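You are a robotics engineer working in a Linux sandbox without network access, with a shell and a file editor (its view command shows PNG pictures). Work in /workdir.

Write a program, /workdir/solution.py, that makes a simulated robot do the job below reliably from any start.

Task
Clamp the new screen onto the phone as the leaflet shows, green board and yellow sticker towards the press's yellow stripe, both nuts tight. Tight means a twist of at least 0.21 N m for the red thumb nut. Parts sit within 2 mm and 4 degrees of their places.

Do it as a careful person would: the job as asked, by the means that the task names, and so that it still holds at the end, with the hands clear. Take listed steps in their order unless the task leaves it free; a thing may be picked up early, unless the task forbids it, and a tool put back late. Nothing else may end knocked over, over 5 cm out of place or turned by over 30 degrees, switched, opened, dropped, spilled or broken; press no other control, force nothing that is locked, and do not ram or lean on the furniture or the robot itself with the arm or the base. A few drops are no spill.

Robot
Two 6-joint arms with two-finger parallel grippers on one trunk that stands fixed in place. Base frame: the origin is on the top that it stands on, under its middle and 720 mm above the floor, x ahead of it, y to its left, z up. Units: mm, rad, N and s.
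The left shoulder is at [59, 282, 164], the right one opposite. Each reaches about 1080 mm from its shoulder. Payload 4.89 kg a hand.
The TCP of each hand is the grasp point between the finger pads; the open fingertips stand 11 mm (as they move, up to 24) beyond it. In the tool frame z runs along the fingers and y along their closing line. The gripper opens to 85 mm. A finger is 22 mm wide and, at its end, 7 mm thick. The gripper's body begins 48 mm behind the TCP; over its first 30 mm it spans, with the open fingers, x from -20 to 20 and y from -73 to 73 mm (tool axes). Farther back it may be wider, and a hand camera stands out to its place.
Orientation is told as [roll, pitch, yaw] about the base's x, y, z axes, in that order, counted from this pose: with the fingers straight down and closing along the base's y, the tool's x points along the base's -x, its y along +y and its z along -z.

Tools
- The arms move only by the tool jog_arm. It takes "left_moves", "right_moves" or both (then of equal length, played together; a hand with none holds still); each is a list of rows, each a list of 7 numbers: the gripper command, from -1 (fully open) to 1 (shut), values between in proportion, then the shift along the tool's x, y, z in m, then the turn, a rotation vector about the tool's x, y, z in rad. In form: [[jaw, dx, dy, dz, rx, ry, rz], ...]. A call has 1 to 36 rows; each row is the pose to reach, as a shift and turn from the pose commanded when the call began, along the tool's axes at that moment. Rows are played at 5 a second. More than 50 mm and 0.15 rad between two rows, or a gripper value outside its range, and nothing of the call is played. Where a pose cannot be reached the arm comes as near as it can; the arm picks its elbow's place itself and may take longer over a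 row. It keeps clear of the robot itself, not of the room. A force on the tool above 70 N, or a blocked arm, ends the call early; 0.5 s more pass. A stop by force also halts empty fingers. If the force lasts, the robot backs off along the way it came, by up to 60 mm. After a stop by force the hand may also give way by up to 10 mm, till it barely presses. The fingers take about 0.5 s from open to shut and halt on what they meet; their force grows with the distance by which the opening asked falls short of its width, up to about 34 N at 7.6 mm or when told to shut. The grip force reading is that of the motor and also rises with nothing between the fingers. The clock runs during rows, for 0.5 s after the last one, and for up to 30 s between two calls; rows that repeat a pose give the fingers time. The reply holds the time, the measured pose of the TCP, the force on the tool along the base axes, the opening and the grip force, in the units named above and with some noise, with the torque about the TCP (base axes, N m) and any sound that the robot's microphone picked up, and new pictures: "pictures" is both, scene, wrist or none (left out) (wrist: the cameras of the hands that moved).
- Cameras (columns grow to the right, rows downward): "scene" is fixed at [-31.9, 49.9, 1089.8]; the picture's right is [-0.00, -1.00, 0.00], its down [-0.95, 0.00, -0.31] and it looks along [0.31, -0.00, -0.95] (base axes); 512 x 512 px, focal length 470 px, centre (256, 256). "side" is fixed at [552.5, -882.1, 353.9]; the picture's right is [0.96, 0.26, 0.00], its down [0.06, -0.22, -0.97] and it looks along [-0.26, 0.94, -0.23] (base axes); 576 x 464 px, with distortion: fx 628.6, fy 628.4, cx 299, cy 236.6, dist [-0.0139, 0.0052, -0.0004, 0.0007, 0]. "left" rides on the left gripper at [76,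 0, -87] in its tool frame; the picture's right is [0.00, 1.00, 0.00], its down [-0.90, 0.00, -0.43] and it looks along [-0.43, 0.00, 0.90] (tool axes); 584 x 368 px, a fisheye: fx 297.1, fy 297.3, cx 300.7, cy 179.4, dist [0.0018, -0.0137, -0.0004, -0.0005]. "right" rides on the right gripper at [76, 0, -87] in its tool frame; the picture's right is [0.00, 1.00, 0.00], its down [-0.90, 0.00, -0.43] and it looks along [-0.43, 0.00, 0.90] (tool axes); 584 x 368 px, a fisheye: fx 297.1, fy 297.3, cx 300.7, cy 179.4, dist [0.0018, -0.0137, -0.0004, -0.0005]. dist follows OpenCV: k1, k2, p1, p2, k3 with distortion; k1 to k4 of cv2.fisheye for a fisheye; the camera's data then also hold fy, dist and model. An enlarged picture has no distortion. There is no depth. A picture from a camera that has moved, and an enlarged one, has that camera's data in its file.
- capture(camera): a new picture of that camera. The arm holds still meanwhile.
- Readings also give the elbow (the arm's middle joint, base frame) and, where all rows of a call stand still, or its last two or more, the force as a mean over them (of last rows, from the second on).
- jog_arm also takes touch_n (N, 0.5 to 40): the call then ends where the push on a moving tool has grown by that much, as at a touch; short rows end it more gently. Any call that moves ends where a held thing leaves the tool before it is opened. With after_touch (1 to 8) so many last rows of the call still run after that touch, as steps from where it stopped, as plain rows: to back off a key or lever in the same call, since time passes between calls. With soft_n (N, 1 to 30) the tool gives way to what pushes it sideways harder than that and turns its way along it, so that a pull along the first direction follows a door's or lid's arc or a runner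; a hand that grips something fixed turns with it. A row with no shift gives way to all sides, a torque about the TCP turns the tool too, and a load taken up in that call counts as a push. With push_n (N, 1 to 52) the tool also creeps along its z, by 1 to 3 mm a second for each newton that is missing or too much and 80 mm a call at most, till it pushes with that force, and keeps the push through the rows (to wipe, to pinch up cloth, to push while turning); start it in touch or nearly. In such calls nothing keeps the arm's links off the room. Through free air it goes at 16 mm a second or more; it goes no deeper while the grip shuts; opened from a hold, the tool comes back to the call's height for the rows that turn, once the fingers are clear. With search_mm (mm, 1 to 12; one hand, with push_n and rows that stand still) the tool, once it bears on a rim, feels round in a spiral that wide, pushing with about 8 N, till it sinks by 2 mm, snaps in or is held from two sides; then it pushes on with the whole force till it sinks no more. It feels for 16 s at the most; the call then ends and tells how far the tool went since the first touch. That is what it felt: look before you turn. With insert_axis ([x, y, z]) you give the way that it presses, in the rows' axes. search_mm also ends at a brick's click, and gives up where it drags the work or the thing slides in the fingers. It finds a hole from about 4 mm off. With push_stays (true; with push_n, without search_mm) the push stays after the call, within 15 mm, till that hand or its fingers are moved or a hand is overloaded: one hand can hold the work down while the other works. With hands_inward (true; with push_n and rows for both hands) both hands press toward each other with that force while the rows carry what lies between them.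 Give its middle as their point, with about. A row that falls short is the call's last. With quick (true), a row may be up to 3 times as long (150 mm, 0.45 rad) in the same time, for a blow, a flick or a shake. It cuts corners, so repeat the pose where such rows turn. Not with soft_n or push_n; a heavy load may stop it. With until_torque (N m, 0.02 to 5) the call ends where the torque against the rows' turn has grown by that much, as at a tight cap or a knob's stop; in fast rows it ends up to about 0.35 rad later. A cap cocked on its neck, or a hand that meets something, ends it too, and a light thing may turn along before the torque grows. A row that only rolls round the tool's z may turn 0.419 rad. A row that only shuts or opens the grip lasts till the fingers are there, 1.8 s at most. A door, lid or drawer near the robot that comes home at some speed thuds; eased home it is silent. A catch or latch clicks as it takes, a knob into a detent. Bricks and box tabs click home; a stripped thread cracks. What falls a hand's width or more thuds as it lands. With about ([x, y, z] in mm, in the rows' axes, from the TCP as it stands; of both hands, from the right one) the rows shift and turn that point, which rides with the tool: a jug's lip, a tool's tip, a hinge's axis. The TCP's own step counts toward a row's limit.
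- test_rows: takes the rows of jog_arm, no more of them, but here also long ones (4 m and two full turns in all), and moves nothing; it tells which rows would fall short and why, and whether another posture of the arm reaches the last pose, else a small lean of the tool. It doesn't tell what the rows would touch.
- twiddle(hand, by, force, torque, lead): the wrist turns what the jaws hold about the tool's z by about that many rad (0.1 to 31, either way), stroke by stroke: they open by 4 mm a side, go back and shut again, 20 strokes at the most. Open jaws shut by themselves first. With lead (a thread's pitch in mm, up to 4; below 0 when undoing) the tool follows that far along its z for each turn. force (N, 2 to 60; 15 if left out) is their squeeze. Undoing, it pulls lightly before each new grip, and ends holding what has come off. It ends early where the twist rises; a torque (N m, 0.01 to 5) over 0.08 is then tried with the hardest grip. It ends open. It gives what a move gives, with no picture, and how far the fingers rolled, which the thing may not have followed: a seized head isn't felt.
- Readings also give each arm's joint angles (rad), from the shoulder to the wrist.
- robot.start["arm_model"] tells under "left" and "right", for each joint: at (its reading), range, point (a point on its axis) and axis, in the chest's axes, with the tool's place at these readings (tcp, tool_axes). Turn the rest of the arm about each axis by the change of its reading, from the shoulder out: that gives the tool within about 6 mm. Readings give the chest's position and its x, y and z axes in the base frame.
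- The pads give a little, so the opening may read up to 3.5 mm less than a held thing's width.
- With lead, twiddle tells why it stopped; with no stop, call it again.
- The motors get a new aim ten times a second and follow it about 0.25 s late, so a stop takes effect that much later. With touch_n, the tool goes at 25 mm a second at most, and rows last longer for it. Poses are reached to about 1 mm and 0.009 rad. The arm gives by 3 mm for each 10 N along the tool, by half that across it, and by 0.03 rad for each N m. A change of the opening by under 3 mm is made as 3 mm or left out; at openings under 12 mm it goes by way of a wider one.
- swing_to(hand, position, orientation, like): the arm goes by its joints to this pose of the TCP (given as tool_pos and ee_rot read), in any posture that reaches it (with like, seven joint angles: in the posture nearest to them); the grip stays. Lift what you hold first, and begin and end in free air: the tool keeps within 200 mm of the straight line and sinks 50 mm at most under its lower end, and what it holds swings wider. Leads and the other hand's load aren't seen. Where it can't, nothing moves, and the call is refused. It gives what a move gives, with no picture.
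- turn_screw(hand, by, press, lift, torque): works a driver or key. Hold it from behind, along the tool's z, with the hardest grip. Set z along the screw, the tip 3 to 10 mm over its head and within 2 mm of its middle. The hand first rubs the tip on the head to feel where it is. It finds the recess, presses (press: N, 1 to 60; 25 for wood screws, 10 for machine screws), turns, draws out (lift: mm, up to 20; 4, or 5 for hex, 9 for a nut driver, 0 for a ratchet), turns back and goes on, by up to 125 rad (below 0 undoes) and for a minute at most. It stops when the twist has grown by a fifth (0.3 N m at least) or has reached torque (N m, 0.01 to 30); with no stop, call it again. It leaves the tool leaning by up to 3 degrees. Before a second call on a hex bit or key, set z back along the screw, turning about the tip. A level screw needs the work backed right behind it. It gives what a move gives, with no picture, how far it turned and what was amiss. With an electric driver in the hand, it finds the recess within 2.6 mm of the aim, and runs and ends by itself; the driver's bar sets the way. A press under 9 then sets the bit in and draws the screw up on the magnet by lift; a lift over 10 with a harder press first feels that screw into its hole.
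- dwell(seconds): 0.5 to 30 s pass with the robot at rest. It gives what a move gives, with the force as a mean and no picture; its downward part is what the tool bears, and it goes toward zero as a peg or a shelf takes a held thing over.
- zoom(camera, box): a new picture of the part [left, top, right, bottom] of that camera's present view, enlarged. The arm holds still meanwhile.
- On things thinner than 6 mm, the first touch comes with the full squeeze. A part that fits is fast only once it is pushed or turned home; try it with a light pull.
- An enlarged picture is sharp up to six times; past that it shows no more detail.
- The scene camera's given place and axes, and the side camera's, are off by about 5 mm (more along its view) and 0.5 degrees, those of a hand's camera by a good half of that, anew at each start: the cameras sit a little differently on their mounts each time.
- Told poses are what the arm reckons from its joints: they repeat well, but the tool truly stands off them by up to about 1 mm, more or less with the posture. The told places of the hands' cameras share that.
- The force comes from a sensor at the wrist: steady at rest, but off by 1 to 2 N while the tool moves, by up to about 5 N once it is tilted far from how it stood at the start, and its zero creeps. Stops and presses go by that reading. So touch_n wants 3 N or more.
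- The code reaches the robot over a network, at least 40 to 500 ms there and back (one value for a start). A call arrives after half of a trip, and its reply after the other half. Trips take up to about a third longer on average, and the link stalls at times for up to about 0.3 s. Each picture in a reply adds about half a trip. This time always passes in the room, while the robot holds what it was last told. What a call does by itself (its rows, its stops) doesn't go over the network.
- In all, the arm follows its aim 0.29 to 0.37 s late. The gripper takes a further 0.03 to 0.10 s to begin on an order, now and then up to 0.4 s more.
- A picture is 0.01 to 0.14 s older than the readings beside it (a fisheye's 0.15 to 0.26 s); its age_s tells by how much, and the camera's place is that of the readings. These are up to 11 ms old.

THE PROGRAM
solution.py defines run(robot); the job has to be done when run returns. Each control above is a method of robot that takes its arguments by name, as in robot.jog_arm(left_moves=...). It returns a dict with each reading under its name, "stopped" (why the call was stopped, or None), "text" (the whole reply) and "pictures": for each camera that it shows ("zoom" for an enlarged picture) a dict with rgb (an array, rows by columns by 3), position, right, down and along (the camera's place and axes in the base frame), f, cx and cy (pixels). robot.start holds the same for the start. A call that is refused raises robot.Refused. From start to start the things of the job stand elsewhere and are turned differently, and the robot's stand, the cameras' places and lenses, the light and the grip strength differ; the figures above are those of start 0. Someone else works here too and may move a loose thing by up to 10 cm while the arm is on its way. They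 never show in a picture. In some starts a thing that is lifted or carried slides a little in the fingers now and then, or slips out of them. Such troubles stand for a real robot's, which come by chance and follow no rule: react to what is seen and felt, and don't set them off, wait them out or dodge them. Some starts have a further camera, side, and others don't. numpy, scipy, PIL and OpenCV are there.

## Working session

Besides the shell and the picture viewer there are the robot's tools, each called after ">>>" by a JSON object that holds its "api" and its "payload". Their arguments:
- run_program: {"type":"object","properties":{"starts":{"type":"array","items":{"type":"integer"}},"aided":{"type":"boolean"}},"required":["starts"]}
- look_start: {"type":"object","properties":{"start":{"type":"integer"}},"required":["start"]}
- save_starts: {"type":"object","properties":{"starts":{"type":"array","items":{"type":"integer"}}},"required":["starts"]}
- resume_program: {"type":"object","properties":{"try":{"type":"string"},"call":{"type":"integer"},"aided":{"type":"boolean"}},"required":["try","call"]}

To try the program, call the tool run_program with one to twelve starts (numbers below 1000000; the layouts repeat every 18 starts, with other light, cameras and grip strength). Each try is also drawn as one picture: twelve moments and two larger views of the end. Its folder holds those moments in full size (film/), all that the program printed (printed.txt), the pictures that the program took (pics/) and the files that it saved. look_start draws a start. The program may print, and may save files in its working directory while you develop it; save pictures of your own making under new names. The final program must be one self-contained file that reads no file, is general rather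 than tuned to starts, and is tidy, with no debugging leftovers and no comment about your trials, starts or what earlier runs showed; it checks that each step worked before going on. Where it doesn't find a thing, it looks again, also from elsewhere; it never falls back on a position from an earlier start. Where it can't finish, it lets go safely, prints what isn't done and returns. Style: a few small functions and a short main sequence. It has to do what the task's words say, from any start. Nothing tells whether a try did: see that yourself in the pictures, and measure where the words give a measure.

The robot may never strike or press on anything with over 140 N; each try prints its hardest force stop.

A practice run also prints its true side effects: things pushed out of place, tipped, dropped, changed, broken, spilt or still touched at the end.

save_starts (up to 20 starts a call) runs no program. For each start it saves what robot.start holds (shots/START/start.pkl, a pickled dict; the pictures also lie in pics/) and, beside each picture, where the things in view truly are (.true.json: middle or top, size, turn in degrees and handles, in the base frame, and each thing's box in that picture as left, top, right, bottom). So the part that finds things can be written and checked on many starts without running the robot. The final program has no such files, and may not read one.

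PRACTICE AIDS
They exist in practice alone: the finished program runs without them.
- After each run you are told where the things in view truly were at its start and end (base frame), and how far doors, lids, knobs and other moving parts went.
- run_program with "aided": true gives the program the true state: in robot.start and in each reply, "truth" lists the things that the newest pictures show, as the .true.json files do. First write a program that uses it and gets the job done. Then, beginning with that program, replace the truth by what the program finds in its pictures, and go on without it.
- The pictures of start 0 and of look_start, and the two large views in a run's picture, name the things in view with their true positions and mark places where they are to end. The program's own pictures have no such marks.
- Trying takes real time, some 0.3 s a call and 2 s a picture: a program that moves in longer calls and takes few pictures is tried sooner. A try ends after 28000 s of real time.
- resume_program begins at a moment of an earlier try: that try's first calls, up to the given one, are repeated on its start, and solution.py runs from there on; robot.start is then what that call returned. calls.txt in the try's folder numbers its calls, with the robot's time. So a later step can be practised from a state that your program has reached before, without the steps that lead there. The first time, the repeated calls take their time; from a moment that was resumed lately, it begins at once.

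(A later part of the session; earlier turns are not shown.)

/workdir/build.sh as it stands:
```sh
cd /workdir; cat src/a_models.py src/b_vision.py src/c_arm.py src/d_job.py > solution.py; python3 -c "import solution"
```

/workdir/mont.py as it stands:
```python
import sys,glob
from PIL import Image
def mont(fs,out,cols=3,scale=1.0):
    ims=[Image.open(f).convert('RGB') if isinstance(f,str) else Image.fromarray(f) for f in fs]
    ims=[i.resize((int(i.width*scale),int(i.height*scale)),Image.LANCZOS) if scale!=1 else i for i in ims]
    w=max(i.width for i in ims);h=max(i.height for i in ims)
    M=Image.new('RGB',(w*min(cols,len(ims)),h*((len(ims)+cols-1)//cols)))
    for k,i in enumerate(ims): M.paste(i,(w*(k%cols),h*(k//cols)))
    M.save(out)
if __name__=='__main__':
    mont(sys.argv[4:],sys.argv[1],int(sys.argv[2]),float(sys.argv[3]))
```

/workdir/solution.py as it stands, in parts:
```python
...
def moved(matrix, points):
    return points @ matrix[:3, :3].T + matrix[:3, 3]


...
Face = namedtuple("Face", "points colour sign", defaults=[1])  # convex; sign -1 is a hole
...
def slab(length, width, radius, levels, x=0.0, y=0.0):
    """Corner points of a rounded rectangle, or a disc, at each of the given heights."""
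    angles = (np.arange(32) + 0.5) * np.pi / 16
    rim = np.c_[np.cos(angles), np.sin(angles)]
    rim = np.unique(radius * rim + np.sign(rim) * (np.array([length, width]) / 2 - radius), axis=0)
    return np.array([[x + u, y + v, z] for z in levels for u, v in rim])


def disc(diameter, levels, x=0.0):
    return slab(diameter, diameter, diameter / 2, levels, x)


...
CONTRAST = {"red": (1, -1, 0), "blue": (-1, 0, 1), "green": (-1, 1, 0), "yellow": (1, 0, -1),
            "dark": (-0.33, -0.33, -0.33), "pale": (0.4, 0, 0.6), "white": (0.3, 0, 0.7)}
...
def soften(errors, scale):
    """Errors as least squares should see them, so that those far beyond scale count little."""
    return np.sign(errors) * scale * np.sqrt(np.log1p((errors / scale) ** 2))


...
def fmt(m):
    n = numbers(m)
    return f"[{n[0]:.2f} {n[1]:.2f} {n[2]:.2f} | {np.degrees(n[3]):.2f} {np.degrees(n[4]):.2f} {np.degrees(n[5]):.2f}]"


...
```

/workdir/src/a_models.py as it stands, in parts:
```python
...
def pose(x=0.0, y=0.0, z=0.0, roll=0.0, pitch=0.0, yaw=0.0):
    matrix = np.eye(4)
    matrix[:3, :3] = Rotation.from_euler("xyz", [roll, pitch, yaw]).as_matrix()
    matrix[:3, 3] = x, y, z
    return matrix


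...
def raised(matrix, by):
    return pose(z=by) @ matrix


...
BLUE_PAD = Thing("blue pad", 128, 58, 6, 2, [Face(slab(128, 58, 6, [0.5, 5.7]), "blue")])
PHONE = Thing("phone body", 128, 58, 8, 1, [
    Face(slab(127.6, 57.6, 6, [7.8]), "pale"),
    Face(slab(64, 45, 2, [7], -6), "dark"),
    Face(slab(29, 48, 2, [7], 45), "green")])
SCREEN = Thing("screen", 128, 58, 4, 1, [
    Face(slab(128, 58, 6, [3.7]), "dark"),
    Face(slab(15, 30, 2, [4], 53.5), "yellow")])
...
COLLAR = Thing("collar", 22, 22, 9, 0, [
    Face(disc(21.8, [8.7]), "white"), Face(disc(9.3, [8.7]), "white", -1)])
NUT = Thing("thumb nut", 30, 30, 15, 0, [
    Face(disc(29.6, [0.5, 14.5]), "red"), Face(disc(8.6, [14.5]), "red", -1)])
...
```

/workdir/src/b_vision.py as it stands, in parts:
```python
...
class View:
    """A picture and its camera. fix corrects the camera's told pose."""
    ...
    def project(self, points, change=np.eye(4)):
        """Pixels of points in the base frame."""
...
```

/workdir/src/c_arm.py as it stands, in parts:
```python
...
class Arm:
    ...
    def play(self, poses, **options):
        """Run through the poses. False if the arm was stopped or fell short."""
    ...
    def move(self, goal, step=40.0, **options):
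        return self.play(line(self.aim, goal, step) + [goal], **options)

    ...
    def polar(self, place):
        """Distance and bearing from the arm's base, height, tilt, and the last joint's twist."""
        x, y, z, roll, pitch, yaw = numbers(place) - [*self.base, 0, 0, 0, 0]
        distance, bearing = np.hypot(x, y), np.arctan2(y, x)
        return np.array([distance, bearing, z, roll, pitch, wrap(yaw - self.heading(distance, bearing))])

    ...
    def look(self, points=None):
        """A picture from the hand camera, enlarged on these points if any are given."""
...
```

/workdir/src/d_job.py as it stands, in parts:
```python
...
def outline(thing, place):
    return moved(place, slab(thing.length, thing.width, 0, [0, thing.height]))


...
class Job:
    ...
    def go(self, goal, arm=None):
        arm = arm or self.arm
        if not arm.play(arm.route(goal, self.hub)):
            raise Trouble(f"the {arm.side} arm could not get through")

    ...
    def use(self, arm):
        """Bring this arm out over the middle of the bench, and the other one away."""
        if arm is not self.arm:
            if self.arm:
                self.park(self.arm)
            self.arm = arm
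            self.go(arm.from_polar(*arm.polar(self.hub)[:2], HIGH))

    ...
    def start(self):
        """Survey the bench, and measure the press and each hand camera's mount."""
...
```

View /workdir/v/a.png

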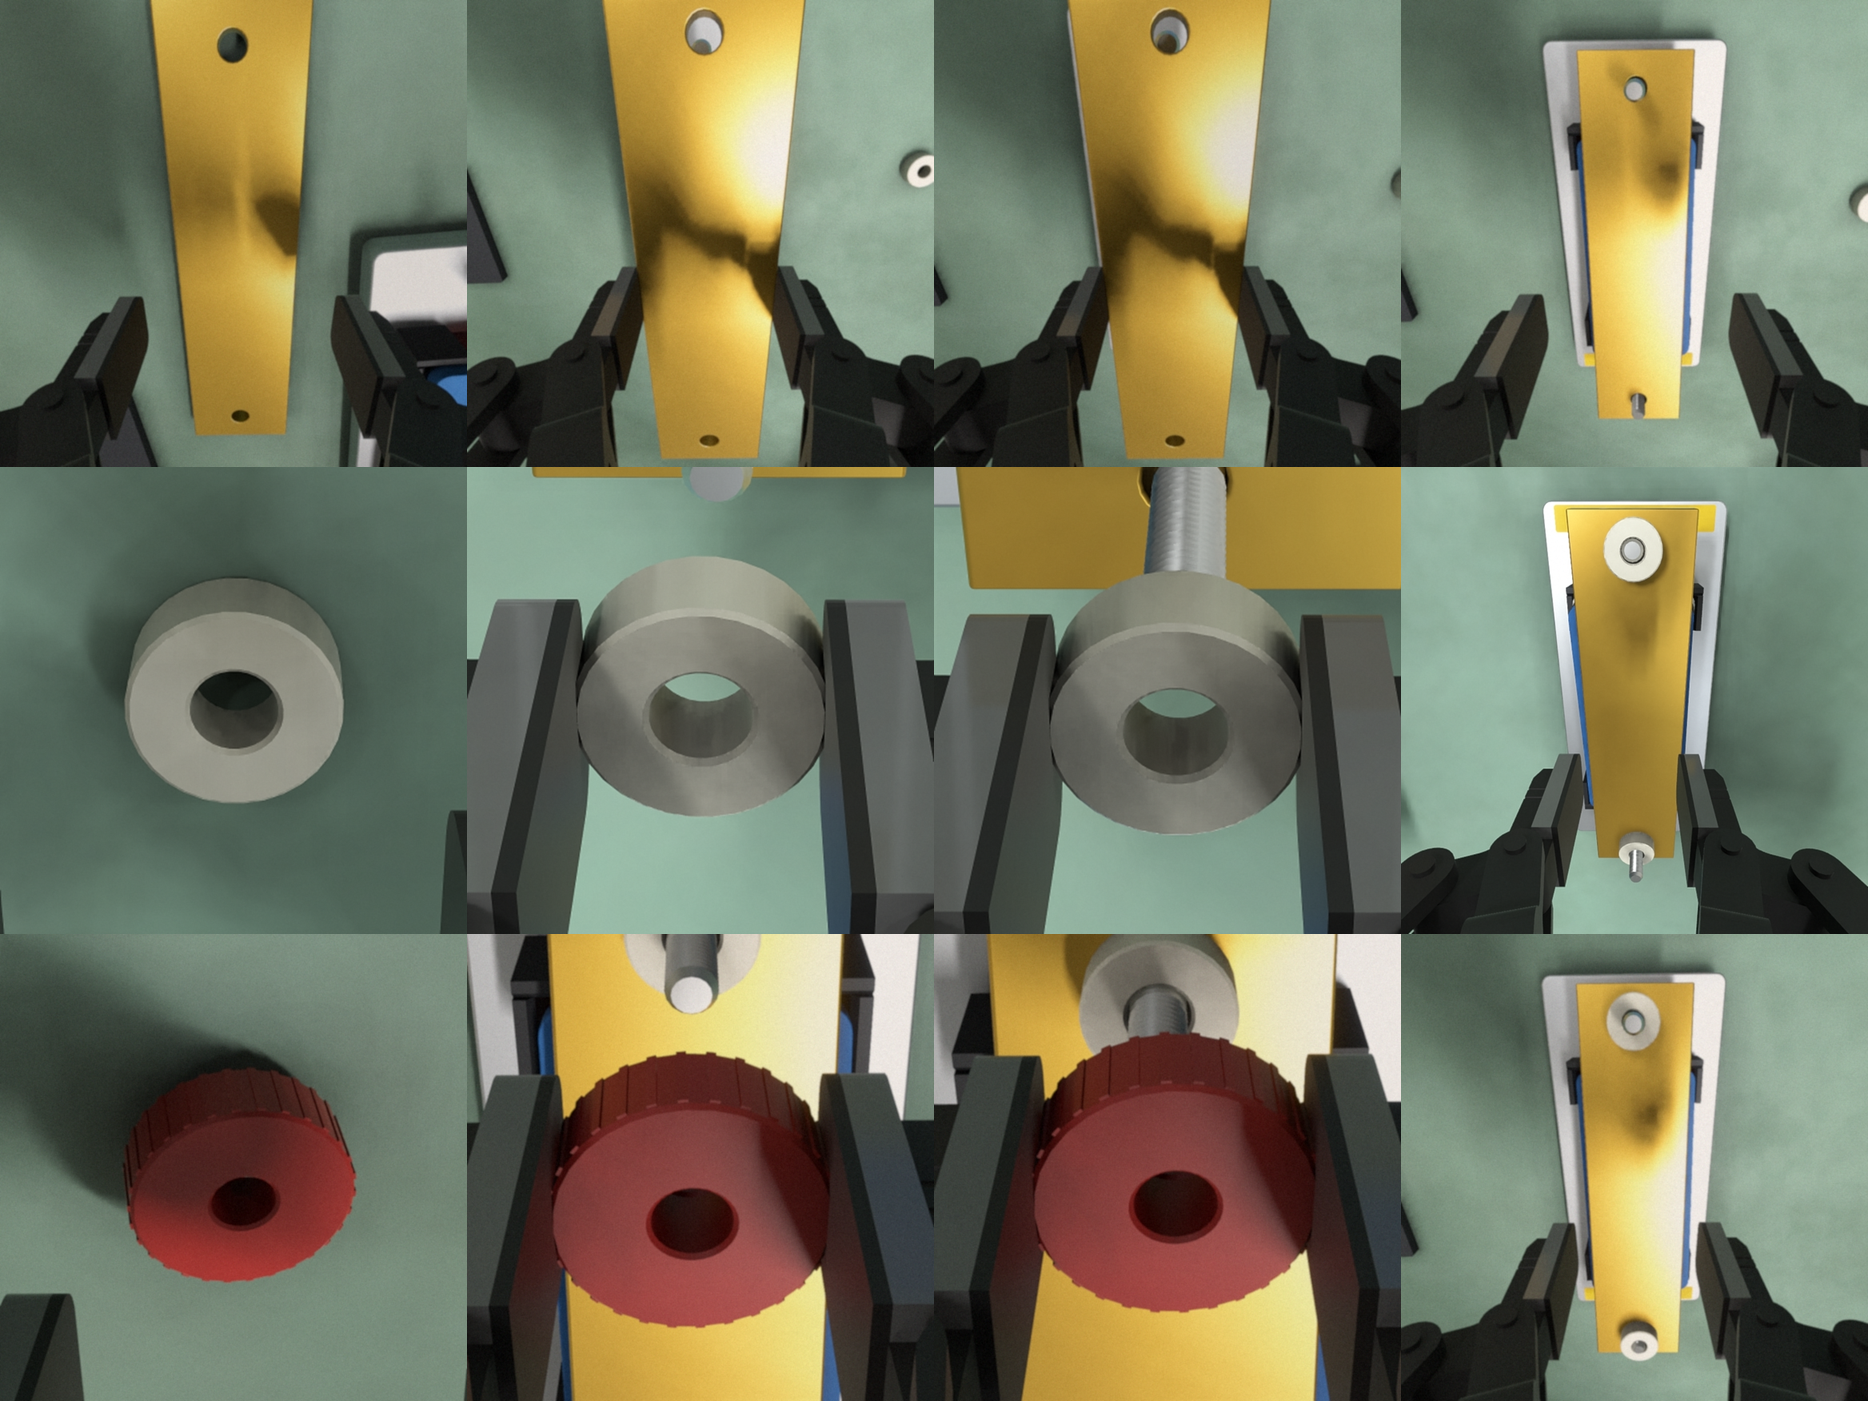

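```bash
cd /workdir && mkdir -p exp && cat > exp/e1.py <<'EOF'

def run(robot):
    import pickle
    job = Job(robot); log = {}
    job.start()
    def shots(name, thing, place, arm):
        job.use(arm)
        stands = [place @ pose(yaw=a) @ pose(dx, 0, z) for a in np.arange(4)*np.pi/2 for dx, z in ((0, 100),)]
        log[name] = []
        for st in sorted(stands, key=lambda p: arm.polar(p)[5]):
            if abs(arm.polar(st)[5]) > 2.95: continue
            job.go(raised(st, 40))
            for k, p in enumerate([st @ pose(-25,0,-10), st @ pose(0,0,-40)] if thing.ways else [st@pose(0,0,-45), st@pose(50,0,-45)]):
                if name in ('screen',) and k == 1: p = raised(p, 12)
                arm.move(p); arm.play([arm.aim]*2)
                v = arm.look(outline(thing, place)); log[name].append((v.data, arm.side, arm.pose))
            arm.move(raised(st, 40))
    L, R = job.arms
    R.opening = 60; L.opening = 60
    for box, nm in (([330,250,430,350],'side'),):
        pass
    shots('nut', NUT, pose(369,-200,0), R)
    shots('collar', COLLAR, pose(176,-234,0), R)
    shots('blue', BLUE_PAD, pose(218,-153,0), R)
    job.use(L)
    sv = View(robot.start['pictures']['side'])
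    for c in ([369,-200,8],[176,-234,5]):
        u = sv.project(np.array([c], float))[0]
        log.setdefault('side', []).append(robot.zoom(camera='side', box=[int(u[0]-30), int(u[1]-30), int(u[0]+30), int(u[1]+30)])['pictures']['zoom'])
    shots('phone', PHONE, pose(320,259,0,yaw=np.radians(9)), L)
    shots('screen', SCREEN, pose(440,82,8,yaw=np.radians(92)) @ pose(0,-14,0), L)
    pickle.dump((log, {a.side: a.fix for a in job.arms}), open('log.pkl', 'wb'))
EOF
cat > ex.sh <<'EOF'
cd /workdir; cat src/a_models.py src/b_vision.py src/c_arm.py src/d_job.py exp/$1.py > solution.py; python3 -c "import solution"
EOF
bash ex.sh e1
```

```text
(no output)
```

>>> {"api": "run_program", "payload": {"starts": [17]}}

```text
start 17: the program ran to its end; ended at 531 s after 230 calls; force stops 0; side effects: none; picture: runs/010_start17/film.png
truly, at the start (base frame, mm): red press pad middle [81.0, 165.0, 3.0], turned 88.0 degrees; white phone body middle [320.0, 259.0, 4.0], turned -171.0 degrees; new phone screen middle [454.0, 82.0, 10.0], turned -88.0 degrees; blue press pad middle [218.0, -153.0, 3.0], turned 0.0 degrees; gold pressure bar middle [373.0, -37.0, 5.0], turned -95.0 degrees; white collar middle [176.0, -234.0, 5.0], turned 42.0 degrees; white collar middle [124.0, 43.0, 5.0], turned -21.0 degrees; red thumb nut middle [467.0, -206.0, 8.0], turned -51.0 degrees; red thumb nut middle [369.0, -200.0, 8.0], turned 36.0 degrees; small white monitor middle [505.0, -385.0, 43.0], turned -90.0 degrees; black thumb nut middle [423.0, -280.0, 8.0], turned -90.0 degrees; screen press leaflet middle [623.0, -11.0, 133.0], turned -91.0 degrees; short orange spacer middle [430.0, -357.0, 10.0], turned -90.0 degrees; black thumb nut middle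 [365.0, -280.0, 8.0], turned -90.0 degrees; monitor rest middle [505.0, -385.0, 9.0], turned -90.0 degrees; long black spacer middle [430.0, -425.0, 28.0], turned -90.0 degrees
truly, at the end (base frame, mm): red press pad middle [81.0, 165.0, 3.0], turned 88.0 degrees; white phone body middle [320.0, 259.0, 4.0], turned -171.0 degrees; new phone screen middle [454.0, 82.0, 10.0], turned -88.0 degrees; blue press pad middle [218.0, -153.0, 3.0], turned 0.0 degrees; gold pressure bar middle [382.0, -66.0, 5.0], turned -94.0 degrees; white collar middle [176.0, -234.0, 5.0], turned 42.0 degrees; white collar middle [124.0, 43.0, 5.0], turned -21.0 degrees; red thumb nut middle [467.0, -206.0, 8.0], turned -51.0 degrees; red thumb nut middle [369.0, -200.0, 8.0], turned 36.0 degrees; screen press leaflet middle [623.0, -11.0, 133.0], turned -91.0 degrees; screen press middle [272.0, 60.0, 37.0], turned -90.0 degrees; black thumb nut middle [423.0, -280.0, 8.0], turned -90.0 degrees; black thumb nut middle [365.0, -280.0, 8.0], turned -90.0 degrees; gold board clamp middle [305.0, -280.0, 4.0], turned -90.0 degrees; gold board clamp middle [250.0, -280.0, 4.0], turned -90.0 degrees
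press [(np.float64(0.58), '[270.00 56.00 0.00 | 0.00 0.00 90.00]'), (np.float64(0.61), '[272.00 62.00 0.00 | 0.00 0.00 90.00]')]
cal left [269.76 62.48 0.00 | -0.10 -0.02 89.94] 0.75 [0.07 -0.72 3.33 | -0.20 0.03 0.01]
cal left [270.99 58.93 0.00 | -0.15 -0.09 89.97] 0.79 [3.75 -2.34 2.67 | -0.35 0.00 -0.05]
cal left [270.90 58.95 0.00 | -0.14 -0.12 89.83] 0.81 [4.05 -2.50 2.68 | -0.38 -0.09 0.08]
cal left [270.96 58.95 0.00 | -0.12 -0.15 89.83] 0.82 [4.25 -2.27 2.69 | -0.33 -0.13 0.08]
press [(np.float64(0.4), '[268.00 60.00 0.00 | 0.00 0.00 90.00]'), (np.float64(0.32), '[264.00 -2.00 0.00 | 0.00 0.00 0.00]')]
cal right [272.23 58.80 0.00 | -0.03 0.01 90.40] 0.85 [-0.56 -0.85 7.56 | 0.07 -0.10 -0.03]
cal right [272.58 58.01 0.00 | -0.10 0.03 90.42] 0.84 [-0.14 -0.21 8.00 | 0.07 -0.12 -0.05]
cal right [272.69 58.49 0.00 | -0.13 -0.06 89.76] 0.84 [0.46 -0.28 7.83 | 0.17 -0.26 0.60]
cal right [272.66 58.45 0.00 | -0.17 -0.06 89.86] 0.81 [0.33 -0.30 7.84 | 0.17 -0.22 0.51]
```

```bash
cd /workdir && python3 -c "
import pickle
from mont import mont
log,fix=pickle.load(open('runs/010_start17/log.pkl','rb'))
print({k:len(v) for k,v in log.items()})
mont([d['rgb'] for d in log['side']]+[d[0]['rgb'] for d in log['nut'][:3]]+[d[0]['rgb'] for d in log['collar'][:3]]+[d[0]['rgb'] for d in log['phone'][:2]]+[d[0]['rgb'] for d in log['screen'][:2]],'v/a.png',4,0.8)
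"
```

```text
{'nut': 8, 'collar': 8, 'blue': 8, 'side': 2, 'phone': 8, 'screen': 8}
```

View /workdir/v/a.png

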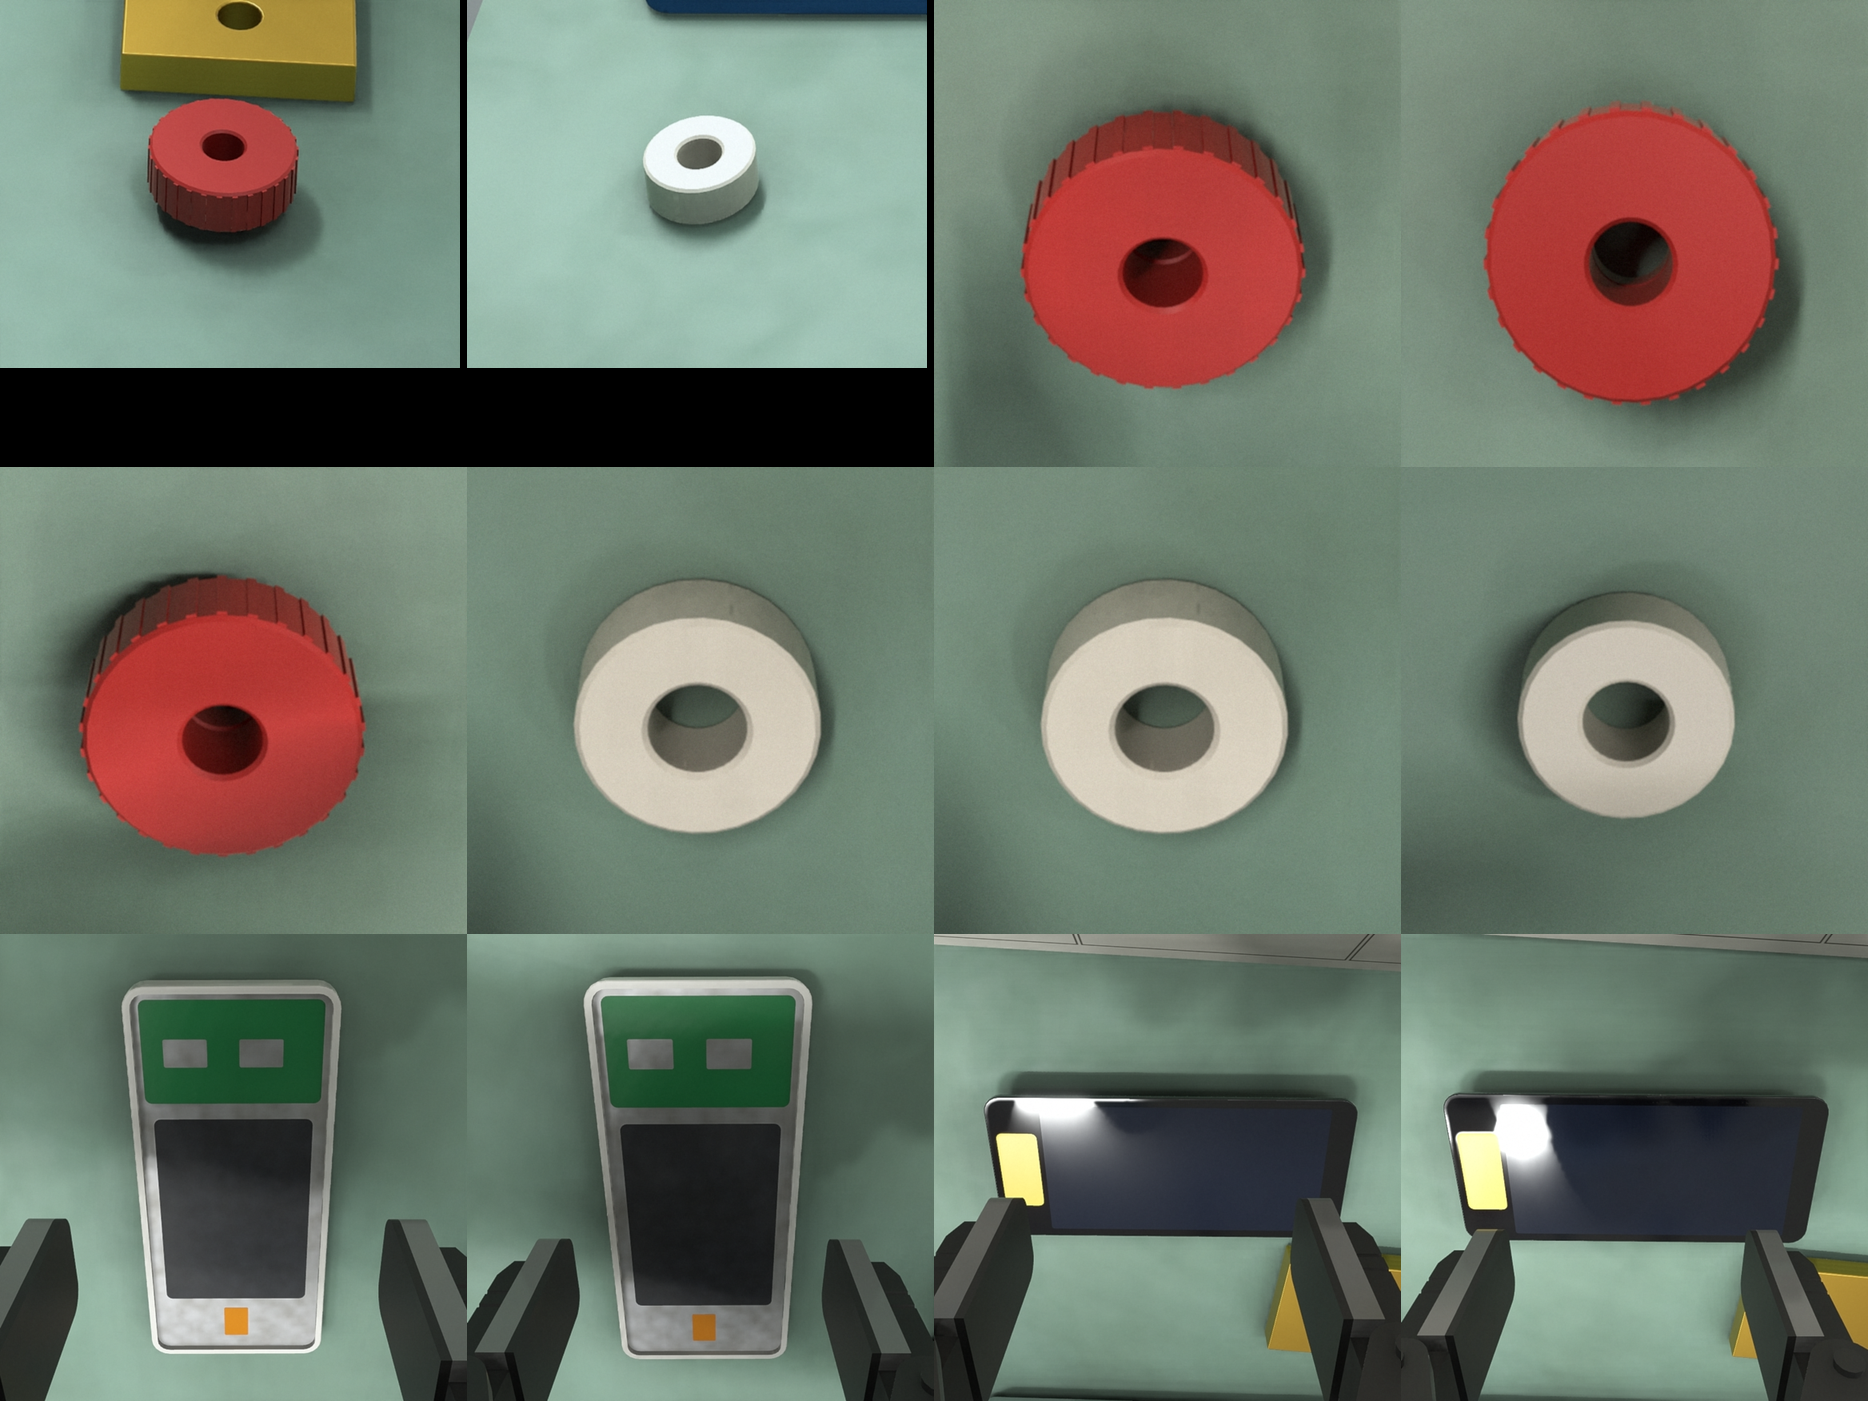

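```bash
cd /workdir && bash build.sh && cat > shape.py <<'EOF'
import pickle, sys, json
from solution import *
import solution as S
from mont import mont
from PIL import Image
S.CONTRAST['orange']=(1,0,-1)
def loadpic(path):
    d=json.load(open(path.replace('.png','.json'))); d['rgb']=np.array(Image.open(path).convert('RGB')); return d
def draw(view, faces, place, k=1):
    im=cv2.resize(view.data['rgb'],None,fx=k,fy=k,interpolation=cv2.INTER_CUBIC).copy()
    for f in faces:
        u=(view.project(moved(place,f.points)).astype(np.float32)+.5)*k-.5
        cv2.polylines(im,[(cv2.convexHull(u)*16).astype(np.int32)],True,(255,0,255) if f.colour!='red' else (0,255,255),1,cv2.LINE_AA,4)
    return im
def samples(view, face, place, reach):
    corners = view.project(moved(place, face.points)).astype(np.float32)
    hull = cv2.convexHull(corners, returnPoints=False)[:, 0]
    I,J,W=[],[],[]
    for i,j in zip(hull,np.roll(hull,-1)):
        n=int(norm(face.points[j]-face.points[i])/1.0)+1
        for t in (np.arange(n)+.5)/n: I.append(i);J.append(j);W.append(t)
    I,J,W=np.array(I),np.array(J),np.array(W)[:,None]
    P=face.points[I]*(1-W)+face.points[J]*W
    d=corners[J]-corners[I]; n=np.c_[d[:,1],-d[:,0]]; n/=norm(n,axis=1)[:,None]+1e-9
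    u=view.project(moved(place,P)); sc=view.data['f']/norm(moved(place,P.mean(0))-view.told[:3,3])
    s=np.arange(-int(reach*sc)-3,int(reach*sc)+4); q=u[:,None]+n[:,None]*s[:,None]
    if face.colour=='any':
        pr=np.stack([map_coordinates(view.rgb[...,c],[q[...,1],q[...,0]],order=1,cval=np.nan) for c in range(3)],-1)
        lg=np.log(pr+6); lg=lg-lg.mean(2,keepdims=True)*0.7
        g=norm(lg[:,:-2]-lg[:,2:],axis=2)*200
    else:
        img=view.rgb@(face.sign*np.array(CONTRAST[face.colour],np.float32))
        pr=map_coordinates(img,[q[...,1],q[...,0]],order=1,cval=np.nan); g=pr[:,:-2]-pr[:,2:]
    ok=~np.isnan(g).any(1); g=np.nan_to_num(g); m=g.argmax(1); ok&=(m>0)&(m<g.shape[1]-1); m=m.clip(1,g.shape[1]-2); r=np.arange(len(m))
    a,b,c=g[r,m-1],g[r,m],g[r,m+1]; off=s[1:-1][m]+.5*(a-c)/np.minimum(a-2*b+c,-1e-6); ok&=b>5
    return I[ok],J[ok],W[ok],(u+n*off[:,None])[ok],n[ok]/sc
def shapefit(views, make, G, sig, place, reaches=(5,3,1.5,.8,.5), vs=(1,1,.7,.004,.004,.006)):
    names=list(G); x0=np.r_[list(G.values()),np.zeros(6+6*len(views))]; n=len(names)
    sg=np.r_[[sig.get(k,3.) for k in names],[8,8,.5,.005,.005,.1],np.tile(vs,len(views))]
    x=x0.copy()
    def un(x): return make(dict(zip(names,x[:n]))),[place@pose(*x[n:n+6])@pose(*x[n+6+6*k:n+12+6*k]) for k in range(len(views))]
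    for reach in reaches:
        F,Ps=un(x); SS=[[samples(v,f,P,reach) for f in F] for v,P in zip(views,Ps)]
        def res(x,split=False):
            F,Ps=un(x); R=[[((v.project(moved(P,f.points[I]*(1-W)+f.points[J]*W))-u)*nn).sum(1) for f,(I,J,W,u,nn) in zip(F,ss)] for v,P,ss in zip(views,Ps,SS)]
            if split: return R
            return np.r_[soften(np.concatenate([np.concatenate(r) for r in R]),reach/5),0.3*(x-x0)/sg]
        x=least_squares(res,x,x_scale=sg,max_nfev=10).x
    R=res(x,True); F,Ps=un(x)
    print({k:round(float(v),2) for k,v in zip(names,x[:n])})
    print('faces med',[round(float(np.median(abs(np.concatenate([r[k] for r in R])))),3) for k in range(len(F))])
    for P in Ps: print(fmt(P))
    return F,Ps
if __name__=='__main__':
    log,fix=pickle.load(open('runs/010_start17/log.pkl','rb'))
    w=sys.argv[1]; views=[View(d,fix[s]) for d,s,_ in log[w]]
    if w=='phone':
        G=dict(L=128,W=58,r=6,zt=7.6,zb=.5,bl=64,bw=45,bx=-9,bz=6,gl=29,gw=48,gx=43,gz=6,ol=11,ow=8,ox=-51,oz=6)
        make=lambda g:[Face(slab(g['L'],g['W'],g['r'],[g['zb'],g['zt']]),'any'),Face(slab(g['bl'],g['bw'],2,[g['bz']],g['bx']),'dark'),Face(slab(g['gl'],g['gw'],2,[g['gz']],g['gx']),'green'),Face(slab(g['ol'],g['ow'],0,[g['oz']],g['ox']),'orange')]
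        F,Ps=shapefit(views,make,G,dict(L=.01,zt=.01),pose(320,259,0,yaw=np.radians(9)))
    if w=='screen':
        G=dict(L=128,W=58,r=6,zt=3.6,zb=.4,gl=15,gw=30,gx=53.5,gz=4)
        make=lambda g:[Face(slab(g['L'],g['W'],g['r'],[g['zb'],g['zt']]),'any'),Face(slab(g['gl'],g['gw'],2,[g['gz']],g['gx']),'yellow')]
        F,Ps=shapefit(views,make,G,dict(L=.01,zt=.01),pose(453,81,8,yaw=np.radians(92)))
    if w=='blue':
        G=dict(L=128,W=58,r=6,zt=5.7,zb=.4)
        make=lambda g:[Face(slab(g['L'],g['W'],g['r'],[g['zb'],g['zt']]),'blue')]
        F,Ps=shapefit(views,make,G,dict(L=.01,zt=.01),pose(218,-154,0))
    if w=='nut':
        G=dict(D=30,zb=5.5,zt=14.5,h=8.6,hz=14.5)
        make=lambda g:[Face(disc(g['D'],[g['zb'],g['zt']]),'red'),Face(disc(g['h'],[g['hz']]),'red',-1)]
        F,Ps=shapefit(views,make,G,dict(zt=.01),pose(369,-201,0),(3,1.5,.8,.5))
    if w=='collar':
        G=dict(D=22,zb=.5,zt=8.5,h=9.2,hz=8.5)
        make=lambda g:[Face(disc(g['D'],[g['zb'],g['zt']]),'any'),Face(disc(g['h'],[g['hz']]),'white',-1)]
        F,Ps=shapefit(views,make,G,dict(zt=.01),pose(175,-234,0),(3,1.5,.8,.5))
    mont([draw(v,F,P) for v,P in zip(views,Ps)],f'v/{w}.png',4,.8)
EOF
for w in phone screen blue nut collar; do echo == $w; python3 shape.py $w; done
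```

```text
== phone
{'L': 128.0, 'W': 59.1, 'r': 6.05, 'zt': 7.6, 'zb': 0.86, 'bl': 66.09, 'bw': 46.08, 'bx': -8.77, 'bz': 6.09, 'gl': 29.97, 'gw': 49.9, 'gx': 44.35, 'gz': 6.08, 'ol': 11.26, 'ow': 7.98, 'ox': -51.62, 'oz': 6.16}
faces med [0.409, 0.035, 0.058, 0.054]
[319.34 258.10 -0.08 | 0.00 -0.01 9.18]
[319.42 257.92 -0.09 | 0.00 -0.01 9.18]
[319.16 258.11 -0.14 | 0.00 -0.01 9.18]
[319.53 258.07 -0.09 | 0.00 -0.01 9.18]
[319.37 257.83 -0.09 | 0.00 -0.00 9.18]
[319.21 257.95 -0.06 | 0.00 -0.01 9.18]
[319.45 258.04 -0.05 | 0.00 -0.00 9.18]
[319.41 258.01 -0.06 | 0.00 -0.01 9.18]
== screen
{'L': 128.0, 'W': 58.52, 'r': 5.49, 'zt': 3.6, 'zb': 3.28, 'gl': 14.31, 'gw': 30.43, 'gx': 54.57, 'gz': 3.51}
faces med [0.265, 0.062]
[453.24 80.24 7.86 | 0.39 -0.28 92.02]
[451.97 80.31 7.16 | -0.43 -0.21 91.38]
[452.93 79.84 6.56 | 0.17 -0.43 91.56]
[452.89 80.03 7.33 | 0.15 -0.28 91.63]
[453.53 80.31 7.21 | -0.18 -0.17 91.55]
[453.36 80.61 7.07 | 0.25 -0.00 91.27]
[453.10 81.28 6.76 | 0.00 -0.39 91.62]
[453.15 80.71 7.17 | 0.01 -0.39 91.60]
== blue
{'L': 128.0, 'W': 58.07, 'r': 6.08, 'zt': 5.7, 'zb': 0.15}
faces med [0.073]
[217.86 -154.34 0.66 | -0.10 -0.09 -0.03]
[218.06 -154.59 0.50 | 0.06 -0.06 -0.09]
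[218.22 -154.21 -0.00 | 0.01 0.01 -0.05]
[218.23 -154.31 0.59 | -0.09 -0.02 -0.07]
[218.30 -154.39 0.34 | -0.03 -0.05 -0.07]
[218.38 -154.13 0.71 | -0.11 -0.01 -0.02]
[218.17 -153.99 0.60 | 0.04 -0.14 -0.06]
[218.10 -153.96 0.47 | 0.03 -0.24 -0.04]
== nut
{'D': 30.22, 'zb': 5.63, 'zt': 14.5, 'h': 8.7, 'hz': 14.61}
faces med [0.083, 0.015]
[369.14 -202.07 0.30 | 0.03 0.02 -3.35]
[369.28 -202.30 -0.24 | -0.01 0.00 -3.35]
[369.12 -202.14 0.23 | 0.03 -0.00 -3.34]
[369.26 -202.18 -0.20 | 0.04 -0.02 -3.34]
[369.32 -202.01 0.29 | 0.02 0.01 -3.34]
[369.25 -201.98 -0.10 | 0.07 0.00 -3.35]
[369.18 -201.81 0.26 | 0.03 -0.00 -3.34]
[368.93 -202.13 -0.22 | 0.01 0.02 -3.34]
== collar
{'D': 22.12, 'zb': 0.58, 'zt': 8.5, 'h': 8.91, 'hz': 8.52}
faces med [0.015, 0.008]
[176.24 -235.52 -0.03 | 0.01 -0.03 2.68]
[176.24 -235.53 -0.04 | 0.01 -0.02 2.68]
[176.17 -235.59 0.14 | 0.01 -0.03 2.67]
[176.11 -235.40 0.32 | -0.00 -0.03 2.68]
[176.18 -235.09 0.37 | 0.00 -0.03 2.68]
[176.16 -235.40 0.17 | 0.01 -0.04 2.68]
[176.04 -235.11 0.14 | 0.00 -0.02 2.69]
[176.03 -235.11 0.13 | -0.00 -0.02 2.68]
```

```bash
cd /workdir && python3 -c "
from PIL import Image
a=Image.open('v/phone.png');b=Image.open('v/screen.png')
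M=Image.new('RGB',(a.width,a.height*2));M.paste(a,(0,0));M.paste(b,(0,a.height));M.save('v/a.png');print(M.size)"
```

```text
(1868, 1868)
```

View /workdir/v/a.png

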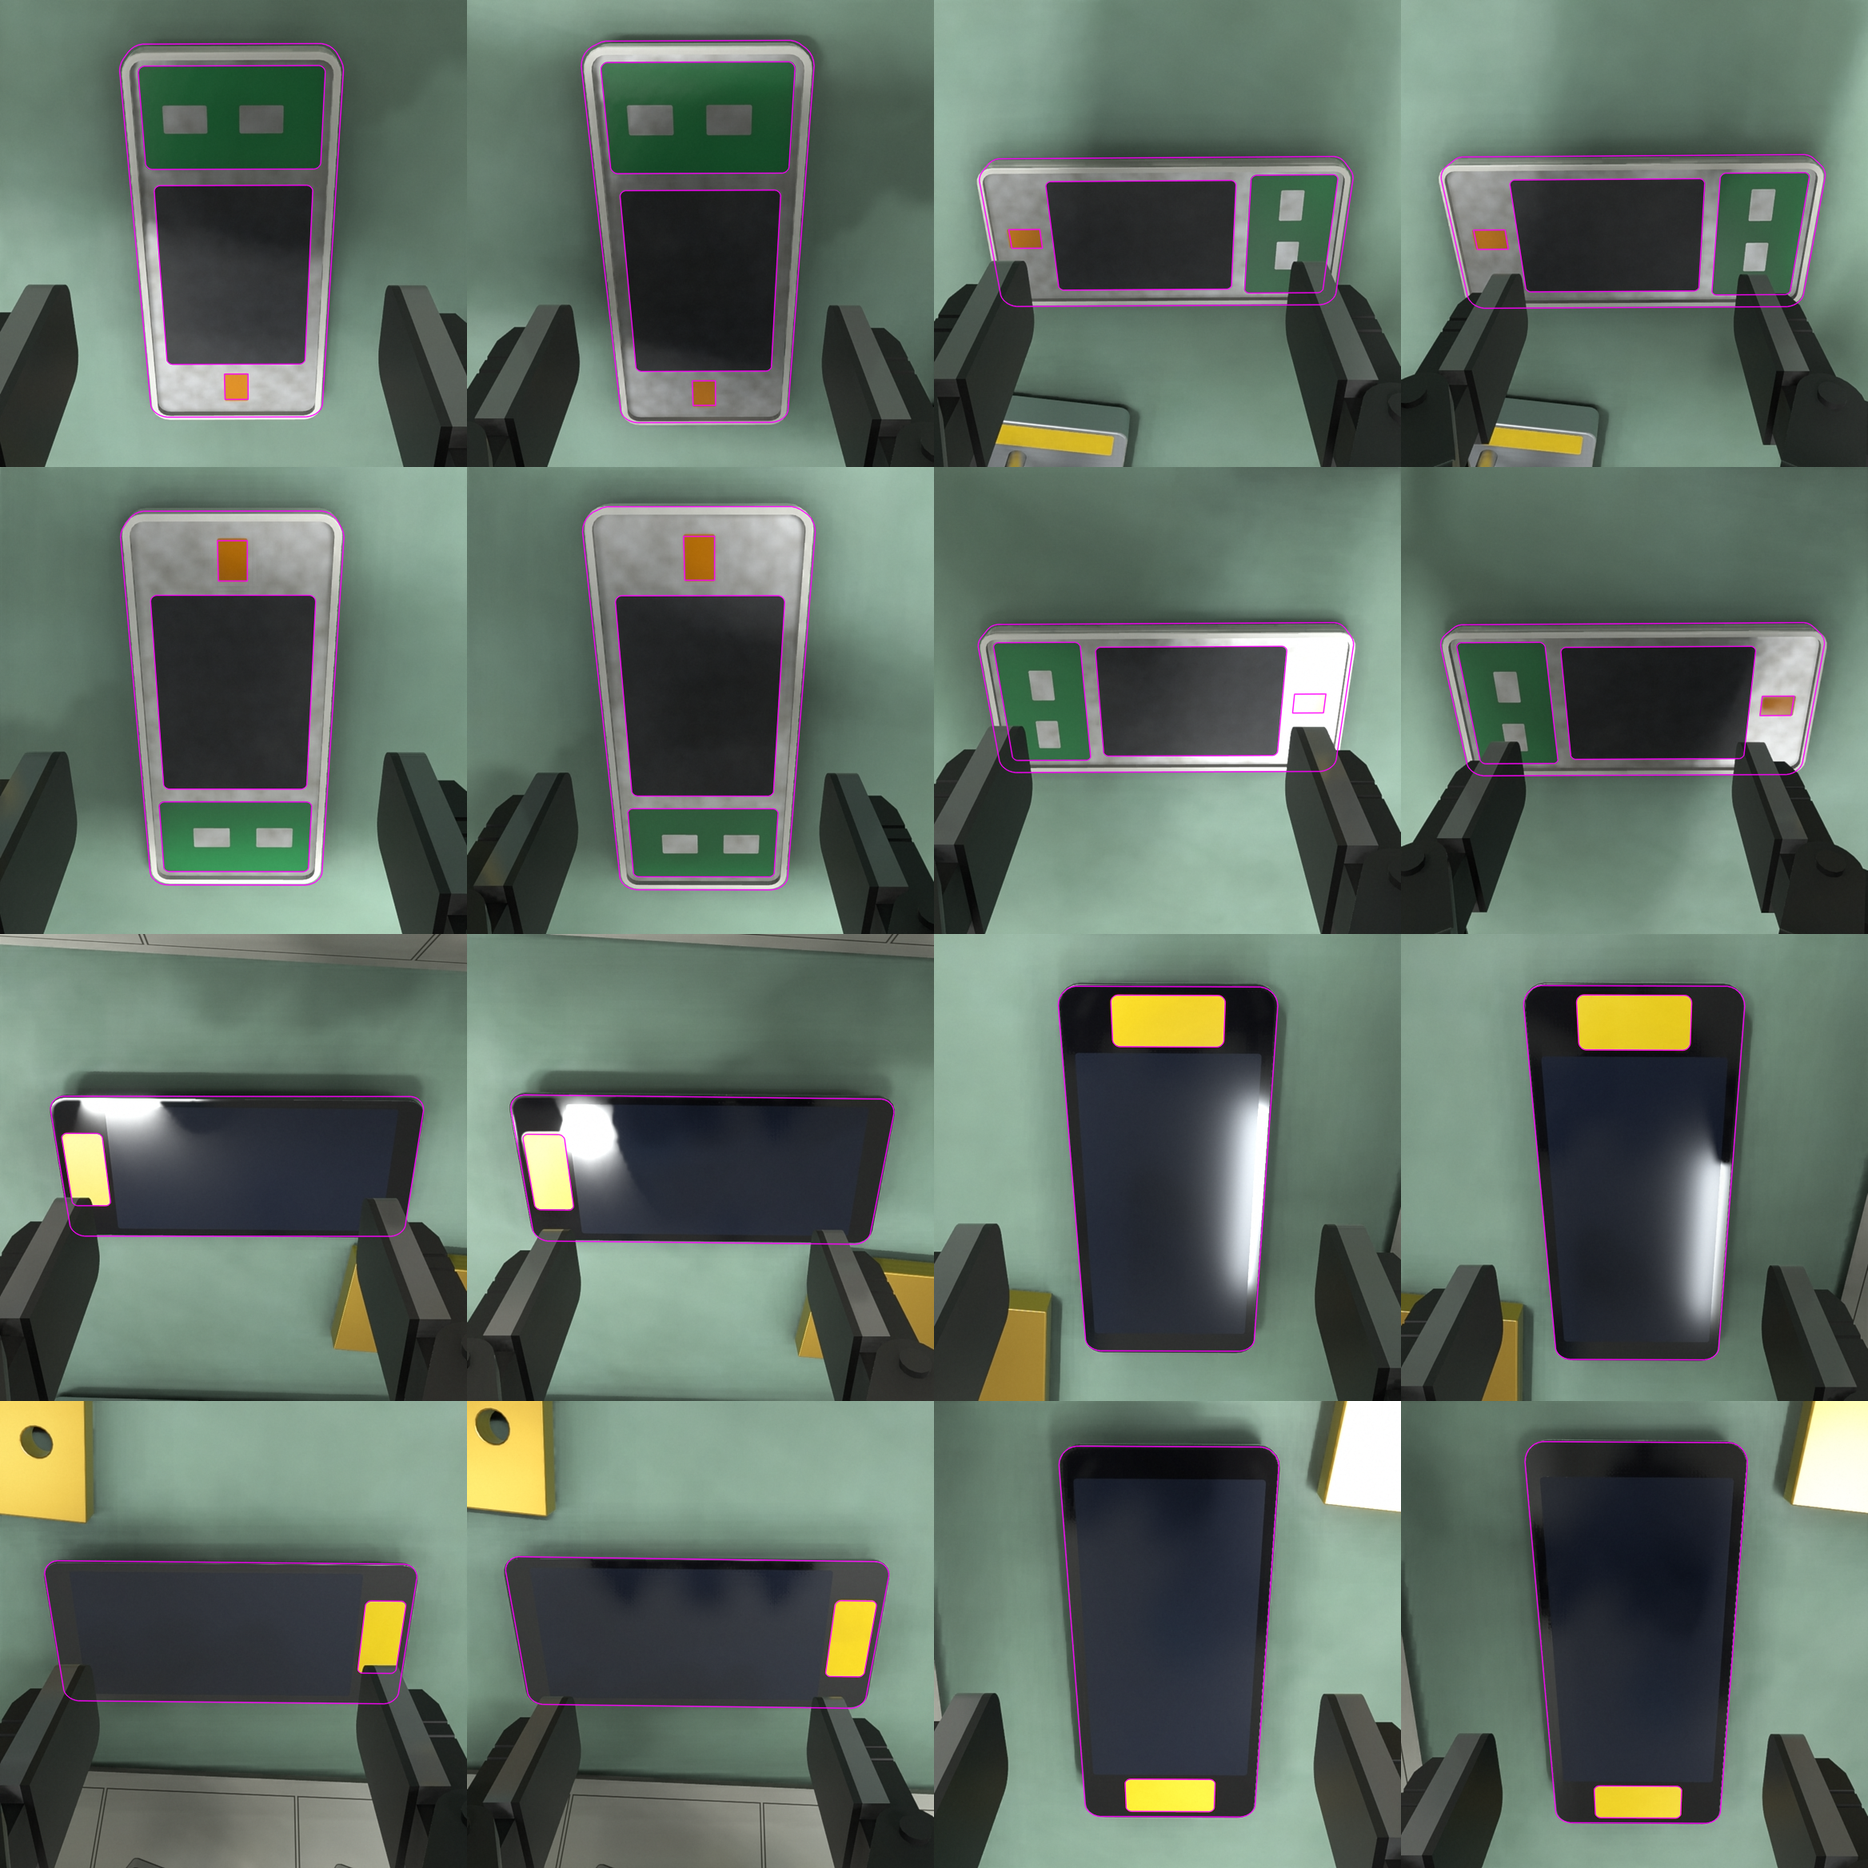

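```bash
cd /workdir && cat > sh2.py <<'EOF'
from shape import *
import shape
log,fix=pickle.load(open('runs/010_start17/log.pkl','rb'))
w=sys.argv[1]; views=[View(d,fix[s]) for d,s,_ in log[w]]
if w=='phone':
    G=dict(L=127.6,W=57.6,r=6,zt=7.9,bl=66,bw=46,bx=-9,bz=6,gl=30,gw=50,gx=44,gz=6,ol=11,ow=8,ox=-52,oz=6,il=123,iw=53)
    make=lambda g:[Face(slab(g['L'],g['W'],g['r'],[g['zt']]),'pale'),Face(slab(g['bl'],g['bw'],2,[g['bz']],g['bx']),'dark'),Face(slab(g['gl'],g['gw'],2,[g['gz']],g['gx']),'green'),Face(slab(g['ol'],g['ow'],0,[g['oz']],g['ox']),'orange')]
    F,Ps=shapefit(views,make,G,dict(bl=.01,zt=.01),pose(319.6,258.1,0,yaw=np.radians(9.18)),(1.5,1,.8,.5,.5),vs=(.4,.4,.4,.002,.002,.003))
if w=='screen':
    G=dict(L=128,W=58,r=6,zt=3.6,zb=.4,gl=14,gw=30,gx=54,gz=4)
    make=lambda g:[Face(slab(g['L'],g['W'],g['r'],[g['zb'],g['zt']]),'dark'),Face(slab(g['gl'],g['gw'],2,[g['gz']],g['gx']),'yellow')]
    F,Ps=shapefit(views,make,G,dict(gz=.01),pose(453.2,80.6,8,yaw=np.radians(91.6)),(2,1,.8,.5,.5),vs=(.4,.4,.4,.002,.002,.003))
mont([draw(v,F,P,2)[:560,250:900] for v,P in list(zip(views,Ps))[1::2]]+[draw(v,F,P,2)[600:,250:900] for v,P in list(zip(views,Ps))[1::2]],f'v/{w}.png',4,.72)
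EOF
sed -i 's/max_nfev=10/max_nfev=30/' shape.py; python3 sh2.py phone; python3 sh2.py screen;  python3 -c "
from PIL import Image
a=Image.open('v/phone.png');b=Image.open('v/screen.png')
M=Image.new('RGB',(a.width,a.height*2));M.paste(a,(0,0));M.paste(b,(0,a.height));M.save('v/a.png');print(M.size)"
```

```text
{'L': 127.6, 'W': 57.6, 'r': 6.0, 'zt': 7.9, 'bl': 66.0, 'bw': 46.0, 'bx': -9.0, 'bz': 6.0, 'gl': 30.0, 'gw': 50.0, 'gx': 44.0, 'gz': 6.0, 'ol': 11.0, 'ow': 8.0, 'ox': -52.0, 'oz': 6.0, 'il': 123.0, 'iw': 53.0}
faces med [0.297, 0.117, 0.147, 0.154]
[319.61 258.08 -0.00 | 0.00 0.00 9.18]
[319.61 258.08 -0.00 | 0.00 0.00 9.18]
[319.61 258.08 -0.00 | 0.00 0.00 9.18]
[319.61 258.08 -0.00 | 0.00 0.00 9.18]
[319.61 258.08 -0.00 | 0.00 0.00 9.18]
[319.61 258.08 -0.00 | 0.00 0.00 9.18]
[319.61 258.08 -0.00 | 0.00 0.00 9.18]
[319.61 258.08 -0.00 | 0.00 0.00 9.18]
{'L': 127.98, 'W': 57.95, 'r': 6.01, 'zt': 3.69, 'zb': 0.47, 'gl': 14.08, 'gw': 30.08, 'gx': 54.08, 'gz': 4.0}
faces med [0.103, 0.123]
[452.96 80.50 8.00 | 0.00 -0.00 91.57]
[452.96 80.50 8.00 | 0.00 -0.00 91.57]
[452.96 80.50 8.00 | 0.00 -0.00 91.57]
[452.95 80.50 8.00 | 0.00 -0.00 91.57]
[452.96 80.50 8.00 | 0.00 -0.00 91.57]
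[452.96 80.50 8.00 | 0.00 -0.00 91.57]
[452.96 80.50 8.00 | 0.00 -0.00 91.57]
[452.96 80.50 8.00 | 0.00 -0.00 91.57]
(1872, 1632)
```

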